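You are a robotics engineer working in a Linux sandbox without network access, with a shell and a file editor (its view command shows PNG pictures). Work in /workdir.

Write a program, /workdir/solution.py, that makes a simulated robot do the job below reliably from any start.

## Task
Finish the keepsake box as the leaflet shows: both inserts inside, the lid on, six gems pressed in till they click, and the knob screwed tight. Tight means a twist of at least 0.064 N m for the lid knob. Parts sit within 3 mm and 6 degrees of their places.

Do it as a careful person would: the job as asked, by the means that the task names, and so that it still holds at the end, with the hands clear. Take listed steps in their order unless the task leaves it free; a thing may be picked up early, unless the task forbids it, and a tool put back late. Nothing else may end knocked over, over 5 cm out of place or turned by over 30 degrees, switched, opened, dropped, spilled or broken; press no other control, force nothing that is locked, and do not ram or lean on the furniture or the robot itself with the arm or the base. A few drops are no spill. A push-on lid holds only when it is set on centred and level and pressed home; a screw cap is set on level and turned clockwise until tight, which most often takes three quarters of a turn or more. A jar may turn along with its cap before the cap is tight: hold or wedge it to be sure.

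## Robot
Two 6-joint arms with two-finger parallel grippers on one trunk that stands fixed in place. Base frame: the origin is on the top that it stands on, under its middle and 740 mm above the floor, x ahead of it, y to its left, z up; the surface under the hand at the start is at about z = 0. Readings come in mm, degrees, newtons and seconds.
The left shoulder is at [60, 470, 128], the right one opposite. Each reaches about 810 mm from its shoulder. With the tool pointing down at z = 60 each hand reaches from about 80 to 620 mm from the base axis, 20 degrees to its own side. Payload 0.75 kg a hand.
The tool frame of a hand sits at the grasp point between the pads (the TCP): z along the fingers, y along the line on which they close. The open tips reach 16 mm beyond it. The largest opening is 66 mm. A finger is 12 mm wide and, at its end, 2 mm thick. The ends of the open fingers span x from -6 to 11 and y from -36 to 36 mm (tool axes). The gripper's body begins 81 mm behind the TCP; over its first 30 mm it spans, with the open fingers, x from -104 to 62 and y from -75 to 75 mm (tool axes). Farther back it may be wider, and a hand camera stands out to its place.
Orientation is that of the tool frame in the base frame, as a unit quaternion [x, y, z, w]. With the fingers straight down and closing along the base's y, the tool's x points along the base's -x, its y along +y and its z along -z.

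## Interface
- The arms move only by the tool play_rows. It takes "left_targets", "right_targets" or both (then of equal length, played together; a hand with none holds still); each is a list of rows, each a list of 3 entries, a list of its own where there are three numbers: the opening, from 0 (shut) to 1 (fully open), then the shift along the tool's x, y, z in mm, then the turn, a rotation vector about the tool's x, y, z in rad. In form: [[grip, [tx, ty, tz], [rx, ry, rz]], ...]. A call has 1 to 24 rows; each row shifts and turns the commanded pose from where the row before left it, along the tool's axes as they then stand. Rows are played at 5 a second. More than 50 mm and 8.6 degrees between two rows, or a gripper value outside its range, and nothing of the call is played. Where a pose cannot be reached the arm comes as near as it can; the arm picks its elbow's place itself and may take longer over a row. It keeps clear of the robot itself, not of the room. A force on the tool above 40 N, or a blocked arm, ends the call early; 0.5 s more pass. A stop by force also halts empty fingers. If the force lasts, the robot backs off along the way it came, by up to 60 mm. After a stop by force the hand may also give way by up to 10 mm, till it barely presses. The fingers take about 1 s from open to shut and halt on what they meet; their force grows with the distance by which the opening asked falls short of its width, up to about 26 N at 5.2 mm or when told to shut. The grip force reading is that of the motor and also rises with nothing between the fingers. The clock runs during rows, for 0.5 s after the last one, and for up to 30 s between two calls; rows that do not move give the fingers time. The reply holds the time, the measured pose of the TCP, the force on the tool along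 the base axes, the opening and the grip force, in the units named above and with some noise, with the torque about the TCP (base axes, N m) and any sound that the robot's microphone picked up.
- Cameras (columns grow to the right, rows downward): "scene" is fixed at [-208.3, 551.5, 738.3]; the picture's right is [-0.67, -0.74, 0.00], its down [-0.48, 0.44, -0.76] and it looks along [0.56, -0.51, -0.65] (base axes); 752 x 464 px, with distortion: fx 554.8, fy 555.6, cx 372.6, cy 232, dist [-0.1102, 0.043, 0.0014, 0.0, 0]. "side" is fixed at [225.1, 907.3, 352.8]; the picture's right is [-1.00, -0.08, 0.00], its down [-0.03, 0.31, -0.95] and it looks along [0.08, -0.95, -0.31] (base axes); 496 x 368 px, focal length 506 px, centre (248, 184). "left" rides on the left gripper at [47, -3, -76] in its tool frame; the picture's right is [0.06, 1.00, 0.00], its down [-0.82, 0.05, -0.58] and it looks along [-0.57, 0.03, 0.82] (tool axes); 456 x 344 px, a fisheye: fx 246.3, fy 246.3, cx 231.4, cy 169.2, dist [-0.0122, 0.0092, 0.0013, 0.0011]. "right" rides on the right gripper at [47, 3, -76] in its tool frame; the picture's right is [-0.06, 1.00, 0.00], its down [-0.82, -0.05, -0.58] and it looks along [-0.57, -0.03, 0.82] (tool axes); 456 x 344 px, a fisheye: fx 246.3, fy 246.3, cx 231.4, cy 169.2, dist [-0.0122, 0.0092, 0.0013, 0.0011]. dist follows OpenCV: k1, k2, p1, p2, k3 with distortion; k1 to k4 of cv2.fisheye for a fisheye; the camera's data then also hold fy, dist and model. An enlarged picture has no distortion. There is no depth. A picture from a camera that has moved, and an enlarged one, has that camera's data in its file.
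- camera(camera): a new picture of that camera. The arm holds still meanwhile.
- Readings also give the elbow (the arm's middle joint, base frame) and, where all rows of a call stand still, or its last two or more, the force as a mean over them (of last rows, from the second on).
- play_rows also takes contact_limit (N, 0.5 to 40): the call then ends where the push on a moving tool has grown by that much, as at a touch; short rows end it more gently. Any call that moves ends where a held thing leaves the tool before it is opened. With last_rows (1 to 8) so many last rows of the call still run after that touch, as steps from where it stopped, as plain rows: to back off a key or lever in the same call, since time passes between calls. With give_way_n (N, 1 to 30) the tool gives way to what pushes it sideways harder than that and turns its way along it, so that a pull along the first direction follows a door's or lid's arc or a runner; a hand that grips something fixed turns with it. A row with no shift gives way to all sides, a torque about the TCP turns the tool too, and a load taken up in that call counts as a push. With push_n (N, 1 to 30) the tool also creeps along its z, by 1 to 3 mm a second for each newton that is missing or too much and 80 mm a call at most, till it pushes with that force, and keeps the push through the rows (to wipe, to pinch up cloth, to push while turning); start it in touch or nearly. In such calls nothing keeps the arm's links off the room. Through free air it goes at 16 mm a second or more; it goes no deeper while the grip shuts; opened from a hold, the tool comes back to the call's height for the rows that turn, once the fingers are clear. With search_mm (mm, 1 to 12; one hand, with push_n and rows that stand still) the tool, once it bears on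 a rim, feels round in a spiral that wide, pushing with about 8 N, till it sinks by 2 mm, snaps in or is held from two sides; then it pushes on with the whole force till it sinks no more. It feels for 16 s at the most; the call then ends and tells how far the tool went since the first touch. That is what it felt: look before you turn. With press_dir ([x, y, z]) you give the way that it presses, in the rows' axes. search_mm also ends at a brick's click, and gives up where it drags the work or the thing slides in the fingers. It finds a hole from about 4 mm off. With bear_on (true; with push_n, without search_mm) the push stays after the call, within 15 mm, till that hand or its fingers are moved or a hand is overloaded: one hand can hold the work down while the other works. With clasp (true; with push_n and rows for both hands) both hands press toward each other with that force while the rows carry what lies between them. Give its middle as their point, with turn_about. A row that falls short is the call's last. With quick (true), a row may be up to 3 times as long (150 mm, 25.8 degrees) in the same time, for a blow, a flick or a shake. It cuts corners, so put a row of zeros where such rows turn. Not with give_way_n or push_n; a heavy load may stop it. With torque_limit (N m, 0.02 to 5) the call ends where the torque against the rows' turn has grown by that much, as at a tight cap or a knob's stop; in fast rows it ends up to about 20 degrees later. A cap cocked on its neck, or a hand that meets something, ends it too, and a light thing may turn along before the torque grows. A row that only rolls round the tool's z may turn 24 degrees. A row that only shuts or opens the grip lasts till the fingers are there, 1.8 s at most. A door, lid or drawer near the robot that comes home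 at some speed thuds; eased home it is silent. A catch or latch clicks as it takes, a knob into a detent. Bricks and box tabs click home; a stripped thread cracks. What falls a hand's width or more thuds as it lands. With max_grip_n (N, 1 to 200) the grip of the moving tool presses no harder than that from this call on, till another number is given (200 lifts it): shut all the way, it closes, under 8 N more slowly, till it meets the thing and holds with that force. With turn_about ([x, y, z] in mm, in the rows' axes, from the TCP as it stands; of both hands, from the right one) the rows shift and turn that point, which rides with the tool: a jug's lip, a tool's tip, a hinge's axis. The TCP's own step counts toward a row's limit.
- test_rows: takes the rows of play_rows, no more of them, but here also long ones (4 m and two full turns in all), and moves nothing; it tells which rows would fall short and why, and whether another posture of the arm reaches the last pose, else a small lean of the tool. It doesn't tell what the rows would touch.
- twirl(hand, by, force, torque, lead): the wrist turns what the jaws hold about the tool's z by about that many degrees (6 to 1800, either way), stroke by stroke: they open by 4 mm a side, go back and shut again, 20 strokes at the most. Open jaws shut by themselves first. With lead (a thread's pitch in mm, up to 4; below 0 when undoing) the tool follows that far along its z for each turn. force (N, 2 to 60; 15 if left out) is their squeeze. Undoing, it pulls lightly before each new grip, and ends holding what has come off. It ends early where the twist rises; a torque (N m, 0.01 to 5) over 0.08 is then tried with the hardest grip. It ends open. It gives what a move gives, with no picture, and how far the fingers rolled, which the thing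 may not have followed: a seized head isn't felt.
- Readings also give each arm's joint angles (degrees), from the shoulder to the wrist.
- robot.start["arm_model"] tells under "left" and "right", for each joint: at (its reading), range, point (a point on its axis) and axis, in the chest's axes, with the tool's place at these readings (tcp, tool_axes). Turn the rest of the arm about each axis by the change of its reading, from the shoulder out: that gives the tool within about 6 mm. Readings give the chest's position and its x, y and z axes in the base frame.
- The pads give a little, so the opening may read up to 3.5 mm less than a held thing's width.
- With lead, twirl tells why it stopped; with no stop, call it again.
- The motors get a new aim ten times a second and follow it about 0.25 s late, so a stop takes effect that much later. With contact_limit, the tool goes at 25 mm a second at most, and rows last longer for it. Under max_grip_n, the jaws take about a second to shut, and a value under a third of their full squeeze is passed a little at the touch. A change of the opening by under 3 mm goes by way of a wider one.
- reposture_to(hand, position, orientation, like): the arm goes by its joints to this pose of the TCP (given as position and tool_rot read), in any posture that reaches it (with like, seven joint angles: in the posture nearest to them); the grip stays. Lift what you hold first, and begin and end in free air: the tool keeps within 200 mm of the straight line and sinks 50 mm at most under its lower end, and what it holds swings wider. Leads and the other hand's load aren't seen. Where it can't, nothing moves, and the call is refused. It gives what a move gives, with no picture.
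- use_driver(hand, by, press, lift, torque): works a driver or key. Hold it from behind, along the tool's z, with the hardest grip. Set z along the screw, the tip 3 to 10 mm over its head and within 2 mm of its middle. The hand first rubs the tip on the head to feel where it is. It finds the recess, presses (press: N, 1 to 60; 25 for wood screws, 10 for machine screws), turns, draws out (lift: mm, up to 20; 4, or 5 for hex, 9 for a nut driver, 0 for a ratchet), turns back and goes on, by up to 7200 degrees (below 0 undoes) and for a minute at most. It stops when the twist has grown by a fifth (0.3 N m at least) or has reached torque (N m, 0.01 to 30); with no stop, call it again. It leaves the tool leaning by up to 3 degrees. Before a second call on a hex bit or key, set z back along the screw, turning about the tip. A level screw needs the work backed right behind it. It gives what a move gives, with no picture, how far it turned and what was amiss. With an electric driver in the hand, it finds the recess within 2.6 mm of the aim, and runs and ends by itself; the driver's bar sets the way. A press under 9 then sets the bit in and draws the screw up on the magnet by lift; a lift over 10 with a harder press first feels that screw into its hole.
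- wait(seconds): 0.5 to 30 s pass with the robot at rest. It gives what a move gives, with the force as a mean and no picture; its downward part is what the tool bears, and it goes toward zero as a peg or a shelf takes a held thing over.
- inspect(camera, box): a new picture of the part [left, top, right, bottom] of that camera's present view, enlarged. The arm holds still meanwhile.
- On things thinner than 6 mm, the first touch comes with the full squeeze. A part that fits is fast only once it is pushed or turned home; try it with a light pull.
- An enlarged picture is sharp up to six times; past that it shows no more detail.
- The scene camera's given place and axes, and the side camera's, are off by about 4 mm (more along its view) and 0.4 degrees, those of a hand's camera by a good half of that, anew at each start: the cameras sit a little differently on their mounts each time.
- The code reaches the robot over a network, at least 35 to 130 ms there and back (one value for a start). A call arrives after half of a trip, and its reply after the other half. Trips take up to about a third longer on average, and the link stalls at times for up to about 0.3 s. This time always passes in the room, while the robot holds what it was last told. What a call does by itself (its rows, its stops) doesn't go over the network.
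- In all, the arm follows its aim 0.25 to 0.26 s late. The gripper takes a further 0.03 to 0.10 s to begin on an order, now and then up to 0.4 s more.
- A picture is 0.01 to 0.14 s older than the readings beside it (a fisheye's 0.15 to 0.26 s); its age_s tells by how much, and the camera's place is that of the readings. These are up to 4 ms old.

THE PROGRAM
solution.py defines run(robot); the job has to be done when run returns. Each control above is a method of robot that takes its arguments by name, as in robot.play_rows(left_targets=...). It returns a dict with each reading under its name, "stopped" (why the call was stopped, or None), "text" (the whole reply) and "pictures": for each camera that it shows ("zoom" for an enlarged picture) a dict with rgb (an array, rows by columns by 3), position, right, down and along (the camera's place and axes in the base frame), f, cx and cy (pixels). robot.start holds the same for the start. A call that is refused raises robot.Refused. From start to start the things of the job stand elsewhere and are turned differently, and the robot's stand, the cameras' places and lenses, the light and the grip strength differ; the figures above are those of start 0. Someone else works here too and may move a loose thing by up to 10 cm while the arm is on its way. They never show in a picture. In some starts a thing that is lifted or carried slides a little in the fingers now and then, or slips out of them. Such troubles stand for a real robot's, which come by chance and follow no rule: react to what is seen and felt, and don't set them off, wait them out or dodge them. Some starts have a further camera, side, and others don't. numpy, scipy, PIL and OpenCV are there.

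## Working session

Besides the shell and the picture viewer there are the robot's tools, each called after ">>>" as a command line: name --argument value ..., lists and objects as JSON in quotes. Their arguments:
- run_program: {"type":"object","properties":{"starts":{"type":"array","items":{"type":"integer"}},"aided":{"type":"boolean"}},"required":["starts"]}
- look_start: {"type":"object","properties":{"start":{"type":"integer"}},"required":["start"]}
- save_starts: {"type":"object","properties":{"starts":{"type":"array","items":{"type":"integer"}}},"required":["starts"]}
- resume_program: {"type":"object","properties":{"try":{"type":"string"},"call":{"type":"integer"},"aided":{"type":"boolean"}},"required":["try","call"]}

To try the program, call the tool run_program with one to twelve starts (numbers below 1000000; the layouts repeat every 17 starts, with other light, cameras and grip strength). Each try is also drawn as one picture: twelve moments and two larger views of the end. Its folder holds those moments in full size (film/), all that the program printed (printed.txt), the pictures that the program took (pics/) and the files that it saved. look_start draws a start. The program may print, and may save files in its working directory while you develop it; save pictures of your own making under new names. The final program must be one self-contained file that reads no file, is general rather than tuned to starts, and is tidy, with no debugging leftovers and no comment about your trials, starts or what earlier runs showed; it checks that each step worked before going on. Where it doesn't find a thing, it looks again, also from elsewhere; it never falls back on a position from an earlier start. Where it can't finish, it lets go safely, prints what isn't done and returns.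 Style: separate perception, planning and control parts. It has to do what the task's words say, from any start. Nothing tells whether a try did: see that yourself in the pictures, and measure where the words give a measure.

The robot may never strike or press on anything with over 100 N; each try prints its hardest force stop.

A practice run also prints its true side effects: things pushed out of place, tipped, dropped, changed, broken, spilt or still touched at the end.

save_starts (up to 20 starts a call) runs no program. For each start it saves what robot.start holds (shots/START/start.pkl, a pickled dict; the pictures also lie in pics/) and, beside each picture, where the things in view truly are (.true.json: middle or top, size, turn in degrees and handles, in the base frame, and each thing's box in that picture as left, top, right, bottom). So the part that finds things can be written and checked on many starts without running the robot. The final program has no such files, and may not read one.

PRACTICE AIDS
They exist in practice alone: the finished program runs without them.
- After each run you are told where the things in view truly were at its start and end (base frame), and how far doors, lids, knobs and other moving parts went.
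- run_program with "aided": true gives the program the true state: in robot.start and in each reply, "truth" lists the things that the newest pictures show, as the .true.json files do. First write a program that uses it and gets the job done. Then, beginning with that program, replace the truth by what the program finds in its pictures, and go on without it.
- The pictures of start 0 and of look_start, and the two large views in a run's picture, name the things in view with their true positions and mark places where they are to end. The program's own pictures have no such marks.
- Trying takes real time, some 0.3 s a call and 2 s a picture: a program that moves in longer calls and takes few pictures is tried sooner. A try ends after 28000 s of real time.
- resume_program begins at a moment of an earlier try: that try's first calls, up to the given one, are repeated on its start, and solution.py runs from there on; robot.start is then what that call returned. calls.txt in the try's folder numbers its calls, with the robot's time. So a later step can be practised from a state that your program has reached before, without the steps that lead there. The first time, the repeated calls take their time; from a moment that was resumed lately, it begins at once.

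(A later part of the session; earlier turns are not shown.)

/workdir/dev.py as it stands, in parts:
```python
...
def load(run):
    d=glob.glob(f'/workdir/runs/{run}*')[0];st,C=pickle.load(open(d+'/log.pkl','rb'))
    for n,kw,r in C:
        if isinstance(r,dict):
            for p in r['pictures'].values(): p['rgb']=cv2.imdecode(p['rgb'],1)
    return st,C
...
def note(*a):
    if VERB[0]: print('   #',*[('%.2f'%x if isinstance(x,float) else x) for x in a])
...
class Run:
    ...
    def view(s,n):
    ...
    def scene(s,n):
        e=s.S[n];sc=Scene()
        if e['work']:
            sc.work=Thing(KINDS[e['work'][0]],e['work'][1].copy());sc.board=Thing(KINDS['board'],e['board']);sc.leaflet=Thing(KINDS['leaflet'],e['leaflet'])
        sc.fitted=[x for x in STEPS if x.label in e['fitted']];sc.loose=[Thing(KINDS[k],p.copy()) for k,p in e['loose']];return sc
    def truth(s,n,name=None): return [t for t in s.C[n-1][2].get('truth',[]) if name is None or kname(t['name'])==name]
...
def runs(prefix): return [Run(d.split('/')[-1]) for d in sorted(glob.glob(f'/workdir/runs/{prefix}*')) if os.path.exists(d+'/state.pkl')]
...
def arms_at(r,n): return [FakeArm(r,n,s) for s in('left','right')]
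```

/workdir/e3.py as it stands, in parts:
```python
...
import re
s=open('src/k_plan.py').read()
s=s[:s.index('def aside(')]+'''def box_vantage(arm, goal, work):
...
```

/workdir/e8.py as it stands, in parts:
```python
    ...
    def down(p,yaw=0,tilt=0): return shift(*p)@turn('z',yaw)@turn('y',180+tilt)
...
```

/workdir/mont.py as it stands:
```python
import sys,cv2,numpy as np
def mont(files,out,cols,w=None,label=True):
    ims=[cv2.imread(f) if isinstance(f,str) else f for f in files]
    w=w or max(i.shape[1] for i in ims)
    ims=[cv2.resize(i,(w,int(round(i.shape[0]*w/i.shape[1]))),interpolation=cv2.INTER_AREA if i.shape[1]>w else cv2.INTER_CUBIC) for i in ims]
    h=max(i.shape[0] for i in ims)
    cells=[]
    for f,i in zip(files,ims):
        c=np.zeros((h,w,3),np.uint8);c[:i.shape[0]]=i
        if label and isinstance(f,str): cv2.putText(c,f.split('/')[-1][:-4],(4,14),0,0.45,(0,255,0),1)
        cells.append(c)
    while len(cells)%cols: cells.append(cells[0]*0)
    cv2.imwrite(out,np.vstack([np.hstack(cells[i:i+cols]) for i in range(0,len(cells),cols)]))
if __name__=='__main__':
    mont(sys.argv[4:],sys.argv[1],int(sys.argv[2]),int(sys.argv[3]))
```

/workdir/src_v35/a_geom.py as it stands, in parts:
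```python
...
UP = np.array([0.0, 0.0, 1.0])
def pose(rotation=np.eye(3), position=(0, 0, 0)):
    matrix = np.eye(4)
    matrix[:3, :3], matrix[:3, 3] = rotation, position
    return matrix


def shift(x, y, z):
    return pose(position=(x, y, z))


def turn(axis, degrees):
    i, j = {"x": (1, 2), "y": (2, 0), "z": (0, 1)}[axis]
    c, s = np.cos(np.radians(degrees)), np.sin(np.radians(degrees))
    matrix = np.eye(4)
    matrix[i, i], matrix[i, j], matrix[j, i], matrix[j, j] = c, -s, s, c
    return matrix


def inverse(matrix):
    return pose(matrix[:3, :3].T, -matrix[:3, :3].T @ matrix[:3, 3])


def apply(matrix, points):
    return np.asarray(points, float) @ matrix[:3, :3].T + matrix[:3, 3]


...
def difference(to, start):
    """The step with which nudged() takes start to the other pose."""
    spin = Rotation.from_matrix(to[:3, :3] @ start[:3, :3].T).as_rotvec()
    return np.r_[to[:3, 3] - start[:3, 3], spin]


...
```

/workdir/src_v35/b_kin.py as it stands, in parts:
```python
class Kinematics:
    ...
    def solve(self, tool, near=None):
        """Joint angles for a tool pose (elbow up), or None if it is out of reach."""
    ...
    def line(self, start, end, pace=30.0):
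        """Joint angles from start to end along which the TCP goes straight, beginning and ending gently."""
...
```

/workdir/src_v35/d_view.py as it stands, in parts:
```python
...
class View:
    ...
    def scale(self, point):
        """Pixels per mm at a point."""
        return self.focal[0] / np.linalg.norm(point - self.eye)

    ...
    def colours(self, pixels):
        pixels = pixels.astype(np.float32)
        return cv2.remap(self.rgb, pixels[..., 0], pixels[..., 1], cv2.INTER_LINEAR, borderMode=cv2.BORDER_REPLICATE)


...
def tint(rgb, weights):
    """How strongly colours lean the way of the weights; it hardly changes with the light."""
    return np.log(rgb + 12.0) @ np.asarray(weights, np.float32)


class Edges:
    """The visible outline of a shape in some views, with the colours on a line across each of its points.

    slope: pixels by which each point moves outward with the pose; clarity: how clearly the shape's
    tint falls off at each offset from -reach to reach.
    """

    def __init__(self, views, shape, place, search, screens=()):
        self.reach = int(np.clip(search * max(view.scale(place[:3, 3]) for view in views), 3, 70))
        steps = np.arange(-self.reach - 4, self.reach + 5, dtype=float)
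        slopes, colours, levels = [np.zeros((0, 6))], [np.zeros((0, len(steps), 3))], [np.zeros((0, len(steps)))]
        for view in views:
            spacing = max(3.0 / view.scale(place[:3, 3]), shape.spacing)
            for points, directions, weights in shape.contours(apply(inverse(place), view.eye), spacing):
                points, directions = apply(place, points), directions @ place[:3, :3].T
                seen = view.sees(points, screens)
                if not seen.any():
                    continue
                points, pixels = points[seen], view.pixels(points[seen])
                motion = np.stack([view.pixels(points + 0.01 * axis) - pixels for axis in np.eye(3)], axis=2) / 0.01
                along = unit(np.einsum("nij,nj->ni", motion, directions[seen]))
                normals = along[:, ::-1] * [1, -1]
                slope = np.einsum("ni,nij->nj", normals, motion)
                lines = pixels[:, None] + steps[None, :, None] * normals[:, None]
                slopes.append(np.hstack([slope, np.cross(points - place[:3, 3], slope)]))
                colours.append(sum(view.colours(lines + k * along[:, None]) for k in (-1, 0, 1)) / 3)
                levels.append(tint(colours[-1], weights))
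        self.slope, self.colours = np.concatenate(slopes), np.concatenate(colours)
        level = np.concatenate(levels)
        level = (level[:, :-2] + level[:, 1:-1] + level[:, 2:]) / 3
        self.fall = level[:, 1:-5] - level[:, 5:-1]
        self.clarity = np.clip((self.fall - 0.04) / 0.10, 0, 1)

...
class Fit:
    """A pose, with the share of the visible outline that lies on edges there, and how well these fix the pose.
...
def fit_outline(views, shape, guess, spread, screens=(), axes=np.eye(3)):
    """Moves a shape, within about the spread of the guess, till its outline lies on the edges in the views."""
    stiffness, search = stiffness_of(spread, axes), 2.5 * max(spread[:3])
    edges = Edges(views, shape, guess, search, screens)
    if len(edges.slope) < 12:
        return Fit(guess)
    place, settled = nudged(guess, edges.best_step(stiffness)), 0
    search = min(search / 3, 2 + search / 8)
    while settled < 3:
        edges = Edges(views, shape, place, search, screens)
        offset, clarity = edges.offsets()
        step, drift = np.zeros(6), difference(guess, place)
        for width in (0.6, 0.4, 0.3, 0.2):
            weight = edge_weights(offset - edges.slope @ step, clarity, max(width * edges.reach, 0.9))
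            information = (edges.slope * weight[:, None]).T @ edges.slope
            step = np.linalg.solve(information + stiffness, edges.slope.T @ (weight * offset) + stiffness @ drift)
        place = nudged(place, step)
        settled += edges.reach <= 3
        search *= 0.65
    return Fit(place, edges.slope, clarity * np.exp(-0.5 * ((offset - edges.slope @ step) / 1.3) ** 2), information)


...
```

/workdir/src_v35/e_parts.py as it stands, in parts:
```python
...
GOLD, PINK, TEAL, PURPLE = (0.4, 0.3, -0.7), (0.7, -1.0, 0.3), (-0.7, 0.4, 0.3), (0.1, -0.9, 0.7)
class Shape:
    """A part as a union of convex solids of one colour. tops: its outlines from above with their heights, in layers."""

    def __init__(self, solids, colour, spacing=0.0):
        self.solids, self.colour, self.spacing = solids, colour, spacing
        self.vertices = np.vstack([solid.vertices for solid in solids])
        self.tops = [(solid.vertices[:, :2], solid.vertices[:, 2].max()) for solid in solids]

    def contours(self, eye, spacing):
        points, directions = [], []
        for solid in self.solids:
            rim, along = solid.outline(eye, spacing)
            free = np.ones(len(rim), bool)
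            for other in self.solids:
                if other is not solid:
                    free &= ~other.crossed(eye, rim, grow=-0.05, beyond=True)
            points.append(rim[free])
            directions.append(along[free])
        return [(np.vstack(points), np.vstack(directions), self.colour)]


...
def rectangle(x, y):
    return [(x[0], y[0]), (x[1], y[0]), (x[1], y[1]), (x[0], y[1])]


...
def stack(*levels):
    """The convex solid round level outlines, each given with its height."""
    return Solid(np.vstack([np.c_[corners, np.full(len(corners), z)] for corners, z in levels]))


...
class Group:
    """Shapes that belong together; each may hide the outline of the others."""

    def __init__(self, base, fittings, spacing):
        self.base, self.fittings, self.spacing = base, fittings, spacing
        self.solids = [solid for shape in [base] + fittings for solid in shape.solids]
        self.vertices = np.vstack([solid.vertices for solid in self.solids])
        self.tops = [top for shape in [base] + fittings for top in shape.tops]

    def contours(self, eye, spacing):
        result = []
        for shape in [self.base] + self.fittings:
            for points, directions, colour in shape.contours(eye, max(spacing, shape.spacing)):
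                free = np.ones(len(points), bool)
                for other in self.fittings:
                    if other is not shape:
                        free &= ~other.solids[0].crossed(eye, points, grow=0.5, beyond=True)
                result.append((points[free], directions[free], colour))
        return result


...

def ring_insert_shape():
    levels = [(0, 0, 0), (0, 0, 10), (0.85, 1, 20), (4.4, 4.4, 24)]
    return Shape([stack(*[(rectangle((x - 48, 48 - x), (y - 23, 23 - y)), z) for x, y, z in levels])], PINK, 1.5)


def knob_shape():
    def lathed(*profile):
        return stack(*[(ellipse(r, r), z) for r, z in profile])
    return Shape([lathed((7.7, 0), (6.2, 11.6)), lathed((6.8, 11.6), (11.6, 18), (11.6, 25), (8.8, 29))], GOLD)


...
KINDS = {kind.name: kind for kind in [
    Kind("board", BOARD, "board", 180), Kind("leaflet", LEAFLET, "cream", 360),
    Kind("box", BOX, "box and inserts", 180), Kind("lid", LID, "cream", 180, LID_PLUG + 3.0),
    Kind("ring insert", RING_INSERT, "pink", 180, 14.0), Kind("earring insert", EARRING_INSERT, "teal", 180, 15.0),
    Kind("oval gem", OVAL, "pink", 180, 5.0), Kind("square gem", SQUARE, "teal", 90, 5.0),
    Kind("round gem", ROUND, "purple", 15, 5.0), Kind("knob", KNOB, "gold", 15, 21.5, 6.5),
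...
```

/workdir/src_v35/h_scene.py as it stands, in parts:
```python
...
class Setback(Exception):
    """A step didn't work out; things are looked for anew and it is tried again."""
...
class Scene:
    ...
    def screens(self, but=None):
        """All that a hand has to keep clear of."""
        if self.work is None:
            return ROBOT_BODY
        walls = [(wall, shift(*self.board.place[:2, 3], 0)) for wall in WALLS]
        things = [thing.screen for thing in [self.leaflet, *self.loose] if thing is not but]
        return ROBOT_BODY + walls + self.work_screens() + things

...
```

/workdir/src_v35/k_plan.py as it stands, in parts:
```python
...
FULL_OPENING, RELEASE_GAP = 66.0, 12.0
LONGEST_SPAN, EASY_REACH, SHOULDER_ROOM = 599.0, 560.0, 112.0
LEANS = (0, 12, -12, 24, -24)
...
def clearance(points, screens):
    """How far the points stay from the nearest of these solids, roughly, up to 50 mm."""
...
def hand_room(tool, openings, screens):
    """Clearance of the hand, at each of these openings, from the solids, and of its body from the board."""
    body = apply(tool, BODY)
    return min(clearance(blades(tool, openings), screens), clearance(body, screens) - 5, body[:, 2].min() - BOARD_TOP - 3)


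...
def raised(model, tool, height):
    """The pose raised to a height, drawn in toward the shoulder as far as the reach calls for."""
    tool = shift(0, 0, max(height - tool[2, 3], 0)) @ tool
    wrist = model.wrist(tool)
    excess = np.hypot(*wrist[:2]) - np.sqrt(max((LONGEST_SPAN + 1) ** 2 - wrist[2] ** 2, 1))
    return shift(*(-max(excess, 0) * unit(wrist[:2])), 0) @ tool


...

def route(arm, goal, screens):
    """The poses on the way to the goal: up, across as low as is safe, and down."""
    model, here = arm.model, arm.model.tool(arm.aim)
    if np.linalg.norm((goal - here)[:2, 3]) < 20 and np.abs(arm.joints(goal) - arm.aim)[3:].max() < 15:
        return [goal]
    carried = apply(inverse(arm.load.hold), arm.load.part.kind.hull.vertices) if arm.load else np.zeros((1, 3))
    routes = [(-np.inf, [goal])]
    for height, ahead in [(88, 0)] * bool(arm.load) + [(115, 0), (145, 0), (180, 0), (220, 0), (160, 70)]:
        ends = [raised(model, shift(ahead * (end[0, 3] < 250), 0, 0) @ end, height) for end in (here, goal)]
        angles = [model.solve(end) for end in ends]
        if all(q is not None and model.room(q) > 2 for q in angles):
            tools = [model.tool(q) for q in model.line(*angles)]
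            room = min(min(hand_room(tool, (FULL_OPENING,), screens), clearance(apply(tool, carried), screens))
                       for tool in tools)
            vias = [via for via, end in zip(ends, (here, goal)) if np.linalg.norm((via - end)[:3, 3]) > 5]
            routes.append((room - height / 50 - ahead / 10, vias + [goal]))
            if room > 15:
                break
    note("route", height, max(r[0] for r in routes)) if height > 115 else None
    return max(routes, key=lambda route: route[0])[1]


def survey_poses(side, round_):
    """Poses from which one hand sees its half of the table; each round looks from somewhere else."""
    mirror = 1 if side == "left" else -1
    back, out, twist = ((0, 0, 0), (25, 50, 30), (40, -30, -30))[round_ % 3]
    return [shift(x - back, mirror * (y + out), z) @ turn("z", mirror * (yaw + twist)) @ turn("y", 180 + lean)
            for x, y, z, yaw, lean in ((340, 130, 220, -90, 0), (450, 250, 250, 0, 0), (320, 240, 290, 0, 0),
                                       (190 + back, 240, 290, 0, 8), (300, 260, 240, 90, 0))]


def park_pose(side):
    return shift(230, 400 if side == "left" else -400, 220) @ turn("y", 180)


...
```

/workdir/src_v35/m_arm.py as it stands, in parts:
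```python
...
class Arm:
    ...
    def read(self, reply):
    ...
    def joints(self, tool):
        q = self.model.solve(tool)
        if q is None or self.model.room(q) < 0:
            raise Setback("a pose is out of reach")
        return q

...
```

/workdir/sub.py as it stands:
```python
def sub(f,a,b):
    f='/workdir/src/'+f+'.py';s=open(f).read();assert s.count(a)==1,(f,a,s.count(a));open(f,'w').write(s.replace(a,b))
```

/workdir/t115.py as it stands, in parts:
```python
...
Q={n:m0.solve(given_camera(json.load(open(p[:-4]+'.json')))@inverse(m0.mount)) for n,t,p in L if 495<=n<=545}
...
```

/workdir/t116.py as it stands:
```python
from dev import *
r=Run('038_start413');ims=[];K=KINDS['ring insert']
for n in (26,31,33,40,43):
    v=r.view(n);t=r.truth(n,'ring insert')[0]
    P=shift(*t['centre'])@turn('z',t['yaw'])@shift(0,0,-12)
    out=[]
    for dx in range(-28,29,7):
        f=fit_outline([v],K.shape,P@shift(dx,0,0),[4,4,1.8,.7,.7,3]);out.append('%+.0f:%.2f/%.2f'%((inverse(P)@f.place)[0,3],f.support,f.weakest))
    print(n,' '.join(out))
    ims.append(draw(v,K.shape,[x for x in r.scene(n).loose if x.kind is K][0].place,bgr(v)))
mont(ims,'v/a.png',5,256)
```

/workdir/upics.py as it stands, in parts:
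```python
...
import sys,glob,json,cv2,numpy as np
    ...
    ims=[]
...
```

View /workdir/v/a.png

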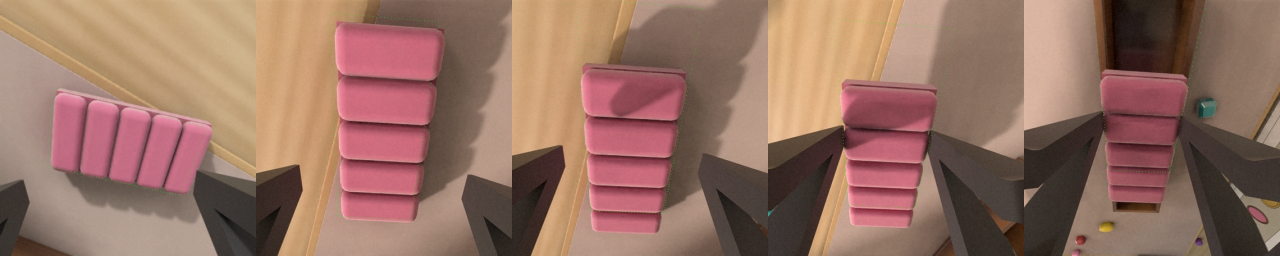

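```bash
cd /workdir && export OMP_NUM_THREADS=1 && cat > e9.py <<'E'
from sub import sub
sub('d_view','''    tint falls off at each offset from -reach to reach.
''','''    tint falls off at each offset from -reach to reach; lasting: 0 where a point lies on a mere groove.
''')
sub('d_view','''[np.zeros((0, len(steps)))]
''','''[np.zeros((0, len(steps)))]
        lasting = [np.zeros(0)]
''')
sub('d_view','''                levels.append(tint(colours[-1], weights))
        self.slope, self.colours = np.concatenate(slopes), np.concatenate(colours)
''','''                levels.append(tint(colours[-1], weights))
                across = 5 * view.scale(place[:3, 3]) * normals
                inner, outer = tint(view.colours(np.array([pixels - across, pixels + across])), weights)
                lasting.append(np.clip((inner - outer - 0.05) / 0.08, not shape.grooved, 1))
        self.slope, self.colours, self.lasting = map(np.concatenate, (slopes, colours, lasting))
''')
sub('d_view','''    return Fit(place, edges.slope, clarity * np.exp(-0.5 * ((offset - edges.slope @ step) / 1.3) ** 2), information)
''','''    agreement = clarity * edges.lasting * np.exp(-0.5 * ((offset - edges.slope @ step) / 1.3) ** 2)
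    return Fit(place, edges.slope, agreement, information)
''')
sub('e_parts','''with their heights, in layers."""

''','''with their heights, in layers."""

    grooved = False

''')
sub('e_parts','''    """Shapes that belong together; each may hide the outline of the others."""

''','''    """Shapes that belong together; each may hide the outline of the others."""

    grooved = False

''')
s=open('src/e_parts.py').read();a=s.index('def ring_insert_shape');b=s.index('def knob_shape')
sub('e_parts',s[a:b],'''class RingInsert(Shape):
    """A pad of rolls. The grooves between them look like its ends, but its colour goes on beyond them."""

    grooved = True

    def __init__(self):
        levels = [(0, 0, 0), (0, 0, 10), (0.85, 1, 20), (4.4, 4.4, 24)]
        super().__init__([stack(*[(rectangle((x - 48, 48 - x), (y - 23, 23 - y)), z) for x, y, z in levels])], PINK, 1.5)


''')
sub('e_parts','ring_insert_shape()','RingInsert()')
E
python3 e9.py && python3 t116.py && cat > t117.py <<'E'
# ring insert: right fit vs best wrong fit, with and without the groove gate
from dev import *
K=KINDS['ring insert'];R=[]
for r in runs(sys.argv[1]):
    for n,e in r.S.items():
        if e['by'] not in('pick','see_work','examine') or 'the ring insert' in e['fitted']: continue
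        t=r.truth(n,'ring insert')
        if not t or t[0]['tilt']>6: continue
        t=t[0];v=r.view(n);P=shift(*t['centre'])@turn('z',t['yaw'])@shift(0,0,-12);row=[]
        for g in (False,True):
            K.shape.grooved=g;good=(0,0);bad=0
            for dx in (-20,-7,0,7,20):
                f=fit_outline([v],K.shape,P@shift(dx,0,0),[4,4,1.8,2,2,3]);d=abs((inverse(P)@f.place)[0,3])
                if d<9: good=max(good,(f.support+f.weakest,f.support))
                elif d>13: bad=max(bad,f.support+f.weakest)
            row+=[good[1],good[0]-bad]
        R.append(row)
        if row[3]<0.3 or row[2]<0.45: print(r.name,n,e['by'],np.round(row,2))
R=np.array(R);print(len(R),'support old/margin old/support new/margin new: mean',R.mean(0),'min',R.min(0))
E
(python3 t117.py '03[58]' > o1.txt &) ; python3 t117.py '02[68]' > o2.txt; sleep 5; tail -8 o1.txt; tail -8 o2.txt
```

```text
26 -28:0.39/0.00 -18:0.39/0.01 -18:0.39/0.01 +2:0.67/0.57 +2:0.68/0.60 +2:0.68/0.60 +22:0.28/0.01 +22:0.28/0.01 +22:0.29/0.01
31 -34:0.33/0.00 -16:0.40/0.00 -15:0.38/0.00 -15:0.38/0.00 +5:0.61/0.46 +5:0.63/0.49 +5:0.64/0.50 +25:0.30/0.02 +25:0.29/0.03
33 -34:0.30/0.00 -18:0.41/0.02 -17:0.33/0.02 -13:0.27/0.00 +5:0.60/0.51 +7:0.58/0.38 +7:0.57/0.38 +20:0.35/0.00 +29:0.44/0.15
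40 -31:0.32/0.00 -18:0.34/0.01 -14:0.34/0.00 +1:0.53/0.35 +5:0.69/0.55 +5:0.66/0.50 +9:0.59/0.54 +18:0.35/0.00 +31:0.31/0.06
43 -31:0.34/0.03 -15:0.33/0.03 -14:0.32/0.04 -6:0.35/0.05 +6:0.55/0.37 +8:0.68/0.53 +8:0.66/0.52 +19:0.37/0.05 +32:0.33/0.02
75 support old/margin old/support new/margin new: mean [0.71 0.29 0.71 0.88] min [ 0.63 -0.    0.62  0.35]
114 support old/margin old/support new/margin new: mean [0.73 0.27 0.73 0.89] min [ 0.52 -0.25  0.52  0.46]
```

```bash
cd /workdir && export OMP_NUM_THREADS=1
cat > e9.py <<'E'
from sub import sub
s=open('src/k_plan.py').read();a=s.index('def route(');b=s.index('def survey_poses')
sub('k_plan',s[a:b],'''def upright(tool):
    return pose(Rotation.align_vectors(-UP, tool[:3, 2])[0].as_matrix() @ tool[:3, :3], tool[:3, 3])


def crossings(model, ends, lowest):
    """Level ways between two poses, as (cost, poses): straight ones, then detours by the lane before the trunk."""
    for height in (lowest, 115, 145, 180, 220):
        yield height / 50, [raised(model, end, height) for end in ends]
    yield 10, [raised(model, shift(70 * (end[0, 3] < 250), 0, 0) @ end, 160) for end in ends]
    for height in (115, 160, 220):
        first, last = (raised(model, upright(end), height) for end in ends)
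        lane = [raised(model, shift(LANE - end[0, 3], 0, 0) @ end, height) for end in (first, last)]
        yield 4 + height / 50, [first, *lane, last]


def route(arm, goal, screens):
    """The poses on the way to the goal: up, across as low as is safe, and down. It is a setback if no way is clear."""
    model, here = arm.model, arm.model.tool(arm.aim)
    if np.linalg.norm((goal - here)[:2, 3]) < 20 and np.abs(arm.joints(goal) - arm.aim)[3:].max() < 15:
        return [goal]
    carried = apply(inverse(arm.load.hold), arm.load.part.kind.hull.vertices) if arm.load else np.zeros((1, 3))
    routes = []
    for cost, vias in crossings(model, (here, goal), 88 if arm.load else 115):
        angles = [model.solve(via) for via in vias]
        if all(q is not None and model.room(q) > 2 for q in angles):
            tools = [model.tool(q) for leg in zip(angles, angles[1:]) for q in model.line(*leg)]
            room = min(min(hand_room(tool, (FULL_OPENING,), screens), clearance(apply(tool, carried), screens))
                       for tool in tools)
            note("route", cost, room) if room <= 15 or cost > 3 else None
            if room > 0:
                routes.append((room - cost, vias))
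            if room > 15:
                break
    if not routes:
        raise Setback("the hand has no clear way")
    poses = [here, *max(routes, key=lambda route: route[0])[1], goal]
    return [via for via, end in zip(poses[1:-1], [here, *poses[1:-3], goal]) if np.abs(via - end).max() > 0.01] + [goal]


''')
sub('k_plan','LONGEST_SPAN, EASY_REACH, SHOULDER_ROOM = 599.0, 560.0, 112.0','LONGEST_SPAN, EASY_REACH, SHOULDER_ROOM, LANE = 599.0, 560.0, 112.0, 290.0')
E
python3 e9.py; grep -H " route " runs/0{24,26,28,35,38}_*/notes.txt | awk '$4<8'
```

```text
runs/024_start139/notes.txt:348 route 160 -8.72
runs/026_start183/notes.txt:321 route 160 7.24
runs/028_start190/notes.txt:294 route 160 -0.22
runs/028_start190/notes.txt:298 route 160 -20.40
```

```bash
cd /workdir && export OMP_NUM_THREADS=1 && cat > e9.py <<'E'
from sub import sub
sub('k_plan','''    return [via for via, end in zip(poses[1:-1], [here, *poses[1:-3], goal]) if np.abs(via - end).max() > 0.01] + [goal]
''','''    return [via for before, via in zip(poses, poses[1:-1]) if apart(via, before) and apart(via, goal)] + [goal]
''')
sub('k_plan','''def crossings(''','''def apart(tool, other):
    step = difference(tool, other)
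    return np.linalg.norm(step[:3]) > 5 or np.degrees(np.linalg.norm(step[3:])) > 3


def crossings(''')
E
python3 e9.py; cat > t118.py <<'E'
# all consecutive look poses (and parks) through route(): refusals and detours
from dev import *
import dev
class Ld: pass
tot=0;det=0
for r in runs(sys.argv[1]):
    N=sorted(r.S)
    for i,j in zip(N,N[1:]):
        a,b=r.S[i],r.S[j]
        if not b['work']: continue
        sc=r.scene(j);A={x.side:x for x in arms_at(r,j)};jobs=[]
        if a['side']==b['side']: jobs.append((a['side'],a['q'],A[a['side']].model.tool(b['q']),a['load'] and b['load']))
        else: jobs+=[(a['side'],a['q'],park_pose(a['side']),None),(b['side'],A[b['side']].model.solve(park_pose(b['side'])),A[b['side']].model.tool(b['q']),None)]
        for side,q,goal,load in jobs:
            arm=A[side];arm.q=arm.aim=q;arm.load=None;part=None
            if a['load'] and not load: continue
            if load:
                arm.load=Ld();arm.load.hold=load[1];part=min((t for t in sc.loose if t.kind.name==load[0]),key=lambda t:np.linalg.norm((t.middle-goal[:3,3])[:2]));arm.load.part=part
            F=[];dev.note=lambda *x:F.append(tuple(round(float(y)) for y in x[1:]));tot+=1
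            try: R=route(arm,goal,sc.screens(part))
            except Setback as e: print(r.name,i,j,a['by'],b['by'],e,F,arm.model.tool(q)[:3,3].round(),goal[:3,3].round());continue
            if len(R)>3: det+=1;print(r.name,i,j,a['by'],b['by'],'detour',F[-3:],arm.model.tool(q)[:3,3].round(),goal[:3,3].round())
print(tot,'routes',det,'detours')
E
(python3 t118.py '03[58]' > o1.txt 2>&1 &) ; python3 t118.py '02[468]' > o2.txt 2>&1; tail -12 o1.txt | cut -c1-200; tail -22 o2.txt | cut -c1-200
cat >> t115.py <<'E'
print('the deflected pose')
a.aim=a.q=Q[531];R=route(a,goal,sc.screens(part));path=[a.aim]
for t in R: path+=m.line(path[-1],a.joints(t))
c=[hand_room(m.tool(q),(66,),[sc.leaflet.screen]) for q in path];print(len(R),len(path),np.round(c[::4]))
path=m.line(a.aim,a.joints(goal));print('straight',np.round([hand_room(m.tool(q),(66,),[sc.leaflet.screen]) for q in path][::3]))
E
python3 t115.py | tail -9
```

```text
1628 routes 0 detours
024_start136 153 159 examine pick detour [(4, -41), (10, 13), (6, 45)] [163. -48.  58.] [230. 400. 220.]
024_start139 348 353 examine examine detour [(4, -16), (10, 3), (6, 40)] [ 237. -220.   60.] [ -12. -163.   55.]
026_start178 323 326 examine examine detour [(4, 13), (10, 14), (6, 45)] [ 205. -261.   72.] [  93. -190.   61.]
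026_start183 321 326 examine examine detour [(4, -2), (10, 15), (6, 45)] [  -0. -215.   54.] [ 256. -142.   58.]
028_start190 298 302 examine pick detour [(6, 4), (7, 4), (8, 4)] [ 25. 119.  52.] [147.  73.  71.]
4070 routes 5 detours
220 [array([ 19.86,  42.58,  27.1 ,   5.87, 123.58,  21.64]), array([ 54.87,  42.58,  27.1 ,   8.85,  97.18, 146.1 ])]
   # route 1.76 7.07
   # route 2.30 12.61
3 43 [10. 36. 37. 25. 27. 45. 45. 45. 45. 45. 45.]
the deflected pose
   # route 1.76 -1.83
   # route 6.30 22.40
5 68 [10. 21. 45. 45. 45. 45. 45. 45. 45. 45. 45. 45. 45. 45. 45. 45. 45.]
straight [ 7.  0. -3. -3. -2.  4. 28. 45. 45. 45. 45. 45.]
```

```bash
cd /workdir && ls && wc -l src/* && cat src/p_job.py
```

```text
__pycache__
casts.pkl
dev.py
e.py
e1.py
e2.py
e3.py
e4.py
e5.py
e6.py
e7.py
e8.py
e9.py
exp_head.py
final_try.py
final_v29.py
final_v35.py
inject.py
knobs.pkl
l0.pkl
l1.pkl
larges.pkl
mk.sh
mkexp.sh
mkfinal.py
mkres.py
mkset.py
mont.py
o1.txt
o2.txt
pics
plot.py
r1.py
r2.py
r3.py
r9.py
rec.py
replay.py
runs
seats.pkl
seats2.pkl
set.pkl
shots
solution.py
src
src_v17
src_v19
src_v20
src_v21
src_v23
src_v24
src_v25
src_v27
src_v29
src_v35
start0
sub.py
t1.py
t10.py
t100.py
t101.py
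t102.py
t103.py
t104.py
t105.py
t106.py
t107.py
t108.py
t109.py
t11.py
t110.py
t111.py
t112.py
t113.py
t114.py
t115.py
t116.py
t117.py
t118.py
t12.py
t13.py
t14.py
t15.py
t16.py
t17.py
t18.py
t19.py
t2.py
t20.py
t21.py
t22.py
t23.py
t24.py
t25.py
t26.py
t27.py
t28.py
t29.py
t3.py
t30.py
t31.py
t32.py
t33.py
t34.py
t35.py
t36.py
t37.py
t38.py
t39.py
t4.py
t40.py
t41.py
t42.py
t43.py
t44.py
t45.py
t46.py
t47.py
t48.py
t49.py
t5.py
t50.py
t51.py
t52.py
t53.py
t54.py
t55.py
t56.py
t57.py
t58.py
t59.py
t6.py
t60.py
t61.py
t62.py
t63.py
t64.py
t65.py
t66.py
t67.py
t68.py
t7.py
t70.py
t71.py
t72.py
t73.py
t74.py
t75.py
t76.py
t77.py
t78.py
t79.py
t8.py
t80.py
t81.py
t82.py
t83.py
t84.py
t85.py
t86.py
t87.py
t88.py
t89.py
t9.py
t90.py
t91.py
t92.py
t93.py
t94.py
t95.py
t96.py
t97.py
t98.py
t99.py
undef.py
upics.py
v
    74 src/a_geom.py
    92 src/b_kin.py
   247 src/d_view.py
   282 src/e_parts.py
    71 src/f_calib.py
   128 src/g_find.py
   300 src/h_scene.py
   393 src/k_plan.py
   236 src/m_arm.py
   375 src/p_job.py
  2198 total


# ======================================================================================
# Control: looking, carrying and fitting
# ======================================================================================

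KNOB_GRIP, KNOB_BEARING, KNOB_TWIST, KNOB_ROLL = 26.0, 12.0, 0.09, 160.0


def refit(thing, views, spread, screens=(), axes=np.eye(3)):
    """Updates a thing's pose from new views; it is a setback if the thing isn't there."""
    fit = (fit_outline if thing.kind.small else fit_long)(views, thing.shape, thing.place, spread, screens, axes)
    note("fit", thing.kind.name, fit.support, fit.weakest, fit.count, d6(fit.place, thing.place))
    if fit.support < thing.kind.least:
        raise Setback(f"the {thing.kind.name} isn't where it was")
    thing.place = fit.place
    return fit


class Worker:
    """Both arms and what they can do. One works at a time while the other is parked."""

    def __init__(self, robot):
        self.arms = [Arm(robot, "left"), Arm(robot, "right")]
        self.scene, self.surveys = Scene(), 0

    def park(self, arm):
        if not arm.parked:
            arm.move(*route(arm, park_pose(arm.side), self.scene.screens()))
            arm.parked = True

    def go(self, arm, tool, opening=None):
        self.park(self.arms[arm is self.arms[0]])
        arm.parked = False
        if opening is not None:
            arm.opening = opening
        arm.move(*route(arm, tool, self.scene.screens(arm.load and arm.load.part)))

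    def survey(self):
        """Looks over the whole table with both hands and finds everything anew."""
        views, self.surveys = [], self.surveys + 1
        for arm in self.arms:
            own = []
            for tool in survey_poses(arm.side, self.surveys - 1):
                if strain(arm, tool) is not None:
                    self.go(arm, tool, FULL_OPENING)
                    own.append(arm.look())
            if self.scene.work is None:
                calibrate_mount(arm.model, own)
            views += own
        self.scene.take_in(views)

    def examine(self, part):
        """Finds how a loose part lies: from above and, as a small one may be upside down, from the side."""
        screens = self.scene.screens(part) + self.scene.ground()[1:]
        arm, tool = top_vantage(self.arms, part, screens, self.scene.mishaps(part) - 1)
        self.go(arm, tool, FULL_OPENING)
        fits = self.scene.guesses(part, arm.look(part.points))
        scores, sides = np.array([fit.support for fit in fits]), []
        note("examine", part.kind.name, arm.side, scores, np.array([tilt_of(fit.place) for fit in fits]))
        if scores.max() < part.kind.least_clear:
            raise Setback(f"what was taken for the {part.kind.name} is something else, or lies upside down")
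        scores[0] += 0.03
        while len(fits) > 1 and len(sides) < 3 and np.diff(np.sort(scores))[-1] < (0.15 if sides else 0.3):
            part.place = fits[np.argmax(scores)].place
            vantage = side_vantage(self.arms, part, screens, sides)
            if vantage is None:
                break
            self.go(*vantage, FULL_OPENING)
            sides.append(vantage[0].look(part.points))
            scores += [side_support(part.kind, fit, sides[-1], screens) for fit in fits]
            note("side", vantage[0].side, scores)
        part.place = fits[np.argmax(scores)].place
        note("lies", part.middle, tilt_of(part.place), yaw_of(part.place))

    def pick(self, part, arm, grasp):
        """Takes a part, checks the fingers' opening, lifts it and sees how it sits in them."""
        doubt, rims = [depth_leeway(part.kind), *[leeway(part.place)] * 2], self.scene.rims()
        self.go(arm, above(arm, part.place @ grasp.hold, 45), grasp.opening)
        views = [arm.look(part.points)]
        refit(part, views, [4, 4, *doubt, 3], rims)
        arm.poise(part.place @ grasp.hold, 20, 2.0)
        views.append(arm.look(part.points))
        refit(part, views, [1.5, 1.5, *doubt, 2], rims)
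        arm.poise(part.place @ grasp.hold, 20, 1.1)
        arm.lower(part.place @ grasp.hold, free=True)
        note("lowered", d6(arm.tool, part.place @ grasp.hold))
        origin = arm.tool
        arm.grip(0, max_grip_n=200)
        note("gripped", arm.width, grasp.width)
        if not -4.5 < arm.width - grasp.width < 3:
            arm.grip(grasp.opening)
            raise Setback(f"the fingers missed the {part.kind.name}")
        arm.load = Load(part, grasp, inverse(part.place) @ origin, origin, arm.width)
        arm.rise(40)
        self.see_hold(arm, arm.look(part.points))

    def see_hold(self, arm, view):
        """Sees how the load sits in the fingers, in which it may have slid or swung."""
        load = arm.load
        refit(load.part, [view], [2, 1, depth_leeway(load.part.kind), 1, 3, 1.5], axes=arm.tool)
        load.hold = inverse(load.part.place) @ arm.tool
        note("hold", d6(inverse(load.hold), inverse(load.grasp.hold)), arm.width)

    def set_down(self, arm, tool):
        """Lowers the load till it stands, with the tool at about this pose, and lets go."""
        self.go(arm, above(arm, tool, 30))
        arm.poise(tool, 18, 3.0)
        arm.lower(shift(0, 0, -3) @ tool)
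        note("set down", d6(arm.tool, tool))
        arm.grip(arm.load.grasp.opening)
        arm.rise(45)

    def drag(self, part):
        """Draws a part that no hand can take away from what is in the way."""
        arm, touch, way = plan_drag(self.arms, part, self.scene.screens(part))
        note("DRAG", part.kind.name, arm.side, way, touch[:3, 3])
        self.go(arm, above(arm, touch, 30), 3)
        arm.poise(touch, 18, 2.0)
        arm.lower(shift(0, 0, -5) @ touch)
        arm.draw(way, 5)
        note("drawn", d6(arm.tool, touch))
        arm.rise(45)
        part.place = shift(*(0.6 * way)) @ part.place

    def unwedge(self, part):
        """Works an insert that is wedged in the box downhill, and presses on its high end."""
        arm, touch, way = plan_unwedging(self.arms, part, self.scene)
        note("UNWEDGE", part.kind.name, arm.side, way, touch[:3, 3])
        self.go(arm, above(arm, touch, 45), 3)
        arm.poise(touch, 22, 2.0)
        arm.lower(shift(0, 0, -8) @ touch)
        arm.draw(way, 5)
        note("drawn", d6(arm.tool, touch))
        arm.press([8, 16, 22])
        arm.rise(70)

    def recover(self):
        """After a setback: a load goes back to where it came from, and the hands rise clear."""
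        for arm in self.arms:
            if not arm.parked:
                arm.rise(max(100 - arm.tool[2, 3], 5))
                if arm.load:
                    self.set_down(arm, arm.load.origin)

    def withdraw(self):
        """Lets go of any load and parks both hands."""
        for _ in range(3):
            try:
                self.recover()
                for arm in self.arms:
                    self.park(arm)
                return
            except Setback as setback:
                print(f"Clearing the hands: {setback}.")

    def install(self, step):
        """Fetches a part, by stopovers if it lies badly or far off, and sets it in its seat."""
        scene = self.scene
        parts = [part for part in scene.loose if part.kind is step.kind]
        if not parts:
            raise Setback(f"no loose {step.kind.name} is in sight")
        goal = scene.work.place @ step.seat
        distances = {part: np.linalg.norm((part.place - goal)[:2, 3]) for part in parts}
        in_the_way = [part for part in parts if step.gem and distances[part] < 16]
        part = min(in_the_way or parts, key=lambda part: (scene.mishaps(part), distances[part]))
        for _ in range(8):
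            scene.awkward.append((part.kind, part.middle))
            self.examine(part)
            situation = self.arms, part, step, scene, scene.screens(part)
            plan = plan_fitting(*situation) or plan_shifting(*situation)
            if plan is None and scene.over_work(part.place):
                return self.unwedge(part)
            if plan is None:
                self.drag(part)
                continue
            note("PLAN", step.label, plan.arm.side, plan.grasp.yaw, plan.grasp.lean, plan.final, plan.cost, plan.place[:3, 3], tilt_of(plan.place))
            seat = inverse(scene.work.place) @ plan.place
            views = [self.see_box(plan)] if plan.final and not part.kind.small else []
            self.pick(part, plan.arm, plan.grasp)
            scene.awkward.pop()
            if plan.final:
                return self.set_in(plan.arm, step, seat, views)
            self.set_down(plan.arm, plan.place @ plan.arm.load.hold)
        raise Setback(f"the {part.kind.name} won't lie so that it can be fitted")

    def entry(self, arm, step, seat, sunk=0.0):
        """The tool's pose at which its load has gone so far into its seat."""
        return self.scene.work.place @ shift(0, 0, step.entry - sunk) @ seat @ arm.load.hold

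    def around(self, seat):
        return apply(self.scene.work.place @ shift(*seat[:3, 3]), [(x, y, 0) for x in (-32, 32) for y in (-20, 20)])

    def see_box(self, plan):
        """Looks at the box with the hand that will bring a large part, which would hide much of it."""
        arm, box = plan.arm, self.scene.work
        self.scene.level_work()
        self.go(arm, box_vantage(arm, plan.place @ plan.grasp.hold, box), FULL_OPENING)
        view = arm.look(box.points)
        if refit(box, [view], FAR_LOOK).weakest < 0.25:
            raise Setback("the box isn't where it was")
        return view

    def see_work(self, arm, seat, views, spread):
        """Adds a view past the load to the others and updates the work's pose from them."""
        part, work = arm.load.part, self.scene.work
        view = arm.look(np.vstack([self.around(seat) if part.kind.small else work.points, part.points]))
        self.see_hold(arm, view)
        view.screens.append(part.screen)
        refit(work, views + [view], spread, self.scene.fitted_screens())

    def align(self, arm, step, seat, views):
        """Brings the load over its seat, looks at both, and lowers it till the two just meet."""
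        if views:
            self.go(arm, above(arm, self.entry(arm, step, seat), 20))
        else:
            self.scene.level_work()
            self.go(arm, above(arm, self.entry(arm, step, seat), 30))
            self.see_work(arm, seat, [], FAR_LOOK)
        arm.poise(self.entry(arm, step, seat), 16, 1.5)
        self.see_work(arm, seat, views, NEAR_LOOK)
        arm.poise(self.entry(arm, step, seat), 16, 0.7)
        arm.lower(self.entry(arm, step, seat))
        note("entry", d6(arm.tool, self.entry(arm, step, seat)))

    def sink(self, arm, home):
        """Lowers the load toward a pose. If it stays on a rim, it feels round for the way in."""
        if arm.lower(shift(0, 0, -2) @ home) - 2 > 3.4:
            note("down", d6(arm.tool, home))
            arm.feel_in(10)
        note("sunk", d6(arm.tool, home))
        if (arm.tool - home)[2, 3] > 4.2:
            raise Setback(f"the {arm.load.part.kind.name} doesn't go in")

    def set_in(self, arm, step, seat, views):
        """Lowers the load into its seat as far as the fingers allow, and lets go. views: earlier ones of the work."""
        name = step.kind.name
        if name.endswith("insert"):
            self.set_in_insert(arm, step, seat, views)
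        else:
            self.align(arm, step, seat, views)
            home = self.entry(arm, step, seat, step.depth)
            if step.gem:
                arm.lower(shift(0, 0, -2) @ home)
                note("down", d6(arm.tool, home))
            elif name == "lid":
                self.sink(arm, home)
                arm.press([10, 20])
            else:
                self.sink(arm, home)
                arm.screw(KNOB_ROLL, KNOB_BEARING, KNOB_TWIST)
        arm.let_go(arm.load.grasp.width + RELEASE_GAP)

    def set_in_insert(self, arm, step, seat, views):
        """An insert goes in over the low divider, well clear of the end wall, and then slides up to that wall."""
        inward, outward = (shift(mm * np.sign(seat[0, 3]), 0, 0) @ seat for mm in (-4, 3))
        self.align(arm, step, inward, views)
        self.sink(arm, self.entry(arm, step, inward, 6))
        arm.slide(self.entry(arm, step, outward, 5.5))
        arm.lower(self.entry(arm, step, outward, step.depth), free=True)
        note("down", d6(arm.tool, self.entry(arm, step, outward, step.depth)))

    def sits(self, step, roughly=False):
        """Sees from above and at a slant whether a part is in its seat."""
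        scene, views = self.scene, []
        scene.level_work()
        part = Thing(step.kind, scene.work.place @ step.seat)
        for arm, tool in seat_vantages(self.arms, part, scene.work, scene.screens()):
            self.go(arm, tool, FULL_OPENING)
            views.append(arm.look(self.around(step.seat) if step.kind.small else scene.work.points))
        return scene.seated(step, views, roughly)

    def reach_onto(self, step, hold, opening, roll=None):
        """Poises a hand over a part that is in its seat; returns the arm and the tool's pose for the hold."""
        scene, work = self.scene, self.scene.work
        scene.level_work()
        others = [scene.leaflet.screen] + scene.fitted_screens()
        arm, tool = plan_touch(self.arms, work.place @ step.seat, hold, others, roll)
        hold = inverse(work.place) @ tool
        self.go(arm, above(arm, tool, 35), opening)
        cover = [(step.kind.hull, work.place @ step.seat)] + scene.fitted_screens()
        refit(work, [arm.look(self.around(step.seat))], FAR_LOOK, cover)
        arm.poise(work.place @ hold, 20, 1.1)
        return arm, work.place @ hold

    @property
    def clicks(self):
        return sum(arm.clicks for arm in self.arms)

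    def press_gem(self, step):
        """Presses on a gem with the shut fingertips, harder and harder till it clicks."""
        clicks = self.clicks
        arm, touch = self.reach_onto(step, shift(0, 0, step.kind.high[2]) @ FINGERTIPS_DOWN, 3)
        arm.lower(shift(0, 0, -3) @ touch)
        arm.press([6, 12, 20, 28], lambda: self.clicks > clicks)
        note("tip press", d6(arm.tool, touch), self.clicks - clicks)
        arm.rise(35)

    def tighten(self, step):
        """Screws the knob down, with a new grip for each stroke, till it withstands the twist."""
        grasp = Grasp(step.kind, 0, 0, higher=2.5)
        for _ in range(6):
            arm, tool = self.reach_onto(step, grasp.hold, grasp.opening, -KNOB_ROLL)
            arm.lower(tool, free=True)
            note("at knob", d6(arm.tool, tool))
            arm.grip(0, max_grip_n=KNOB_GRIP)
            gripped = abs(arm.width - grasp.width) < 4
            note("gripped", arm.width, grasp.width)
            tight = gripped and arm.screw(KNOB_ROLL, KNOB_BEARING, KNOB_TWIST)
            note("stroke", arm.q[5], tight, d6(arm.tool, tool)[:3], arm.width)
            arm.grip(grasp.opening)
            arm.rise(40)
            if tight:
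                return
            if not gripped:
                raise Setback("the fingers missed the knob")
        raise Setback("the knob doesn't get tight")


# ======================================================================================
# The job
# ======================================================================================

ATTEMPTS = 7


def carry_out(worker, step, again=False):
    """Does one step, or sees to it again; after a setback it looks round and tries anew. Tells whether it is done."""
    scene, clicks = worker.scene, worker.clicks
    if again:
        scene.fitted.remove(step)
    for attempt in range(ATTEMPTS):
        try:
            if attempt or scene.work is None:
                worker.recover()
                worker.survey()
            if not ((attempt or again) and worker.sits(step)):
                again = False
                worker.install(step)
                if worker.clicks <= clicks and not worker.sits(step, roughly=step.gem):
                    raise Setback(f"the {step.kind.name} isn't in its seat")
            if step.gem and worker.clicks <= clicks:
                worker.press_gem(step)
                if worker.clicks <= clicks and not again:
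                    raise Setback("the gem doesn't click")
            if step.kind.name == "knob":
                worker.tighten(step)
            scene.add(step)
            return True
        except Setback as setback:
            print(f"Fitting {step.label}: {setback}.")
            note("SETBACK", step.label, setback)
    return False


def mend_gems(worker):
    """If a gem was heard to pop out, goes over them all till as many have clicked as were fitted."""
    gems = [step for step in worker.scene.fitted if step.gem]
    for step in gems:
        if worker.clicks < len(gems):
            carry_out(worker, step, again=True)


def run(robot):
    worker = Worker(robot)
    for step in STEPS:
        if not carry_out(worker, step) and not step.kind.small:
            break
        if step in STEPS[-2:]:
            mend_gems(worker)
    worker.withdraw()
    undone = [step.label for step in STEPS if step not in worker.scene.fitted]
    if worker.clicks < sum(step.gem for step in worker.scene.fitted):
        undone.append("a gem that popped out again")
    print("Not done: " + ", ".join(undone) + "." if undone else "The keepsake box is finished.")
```

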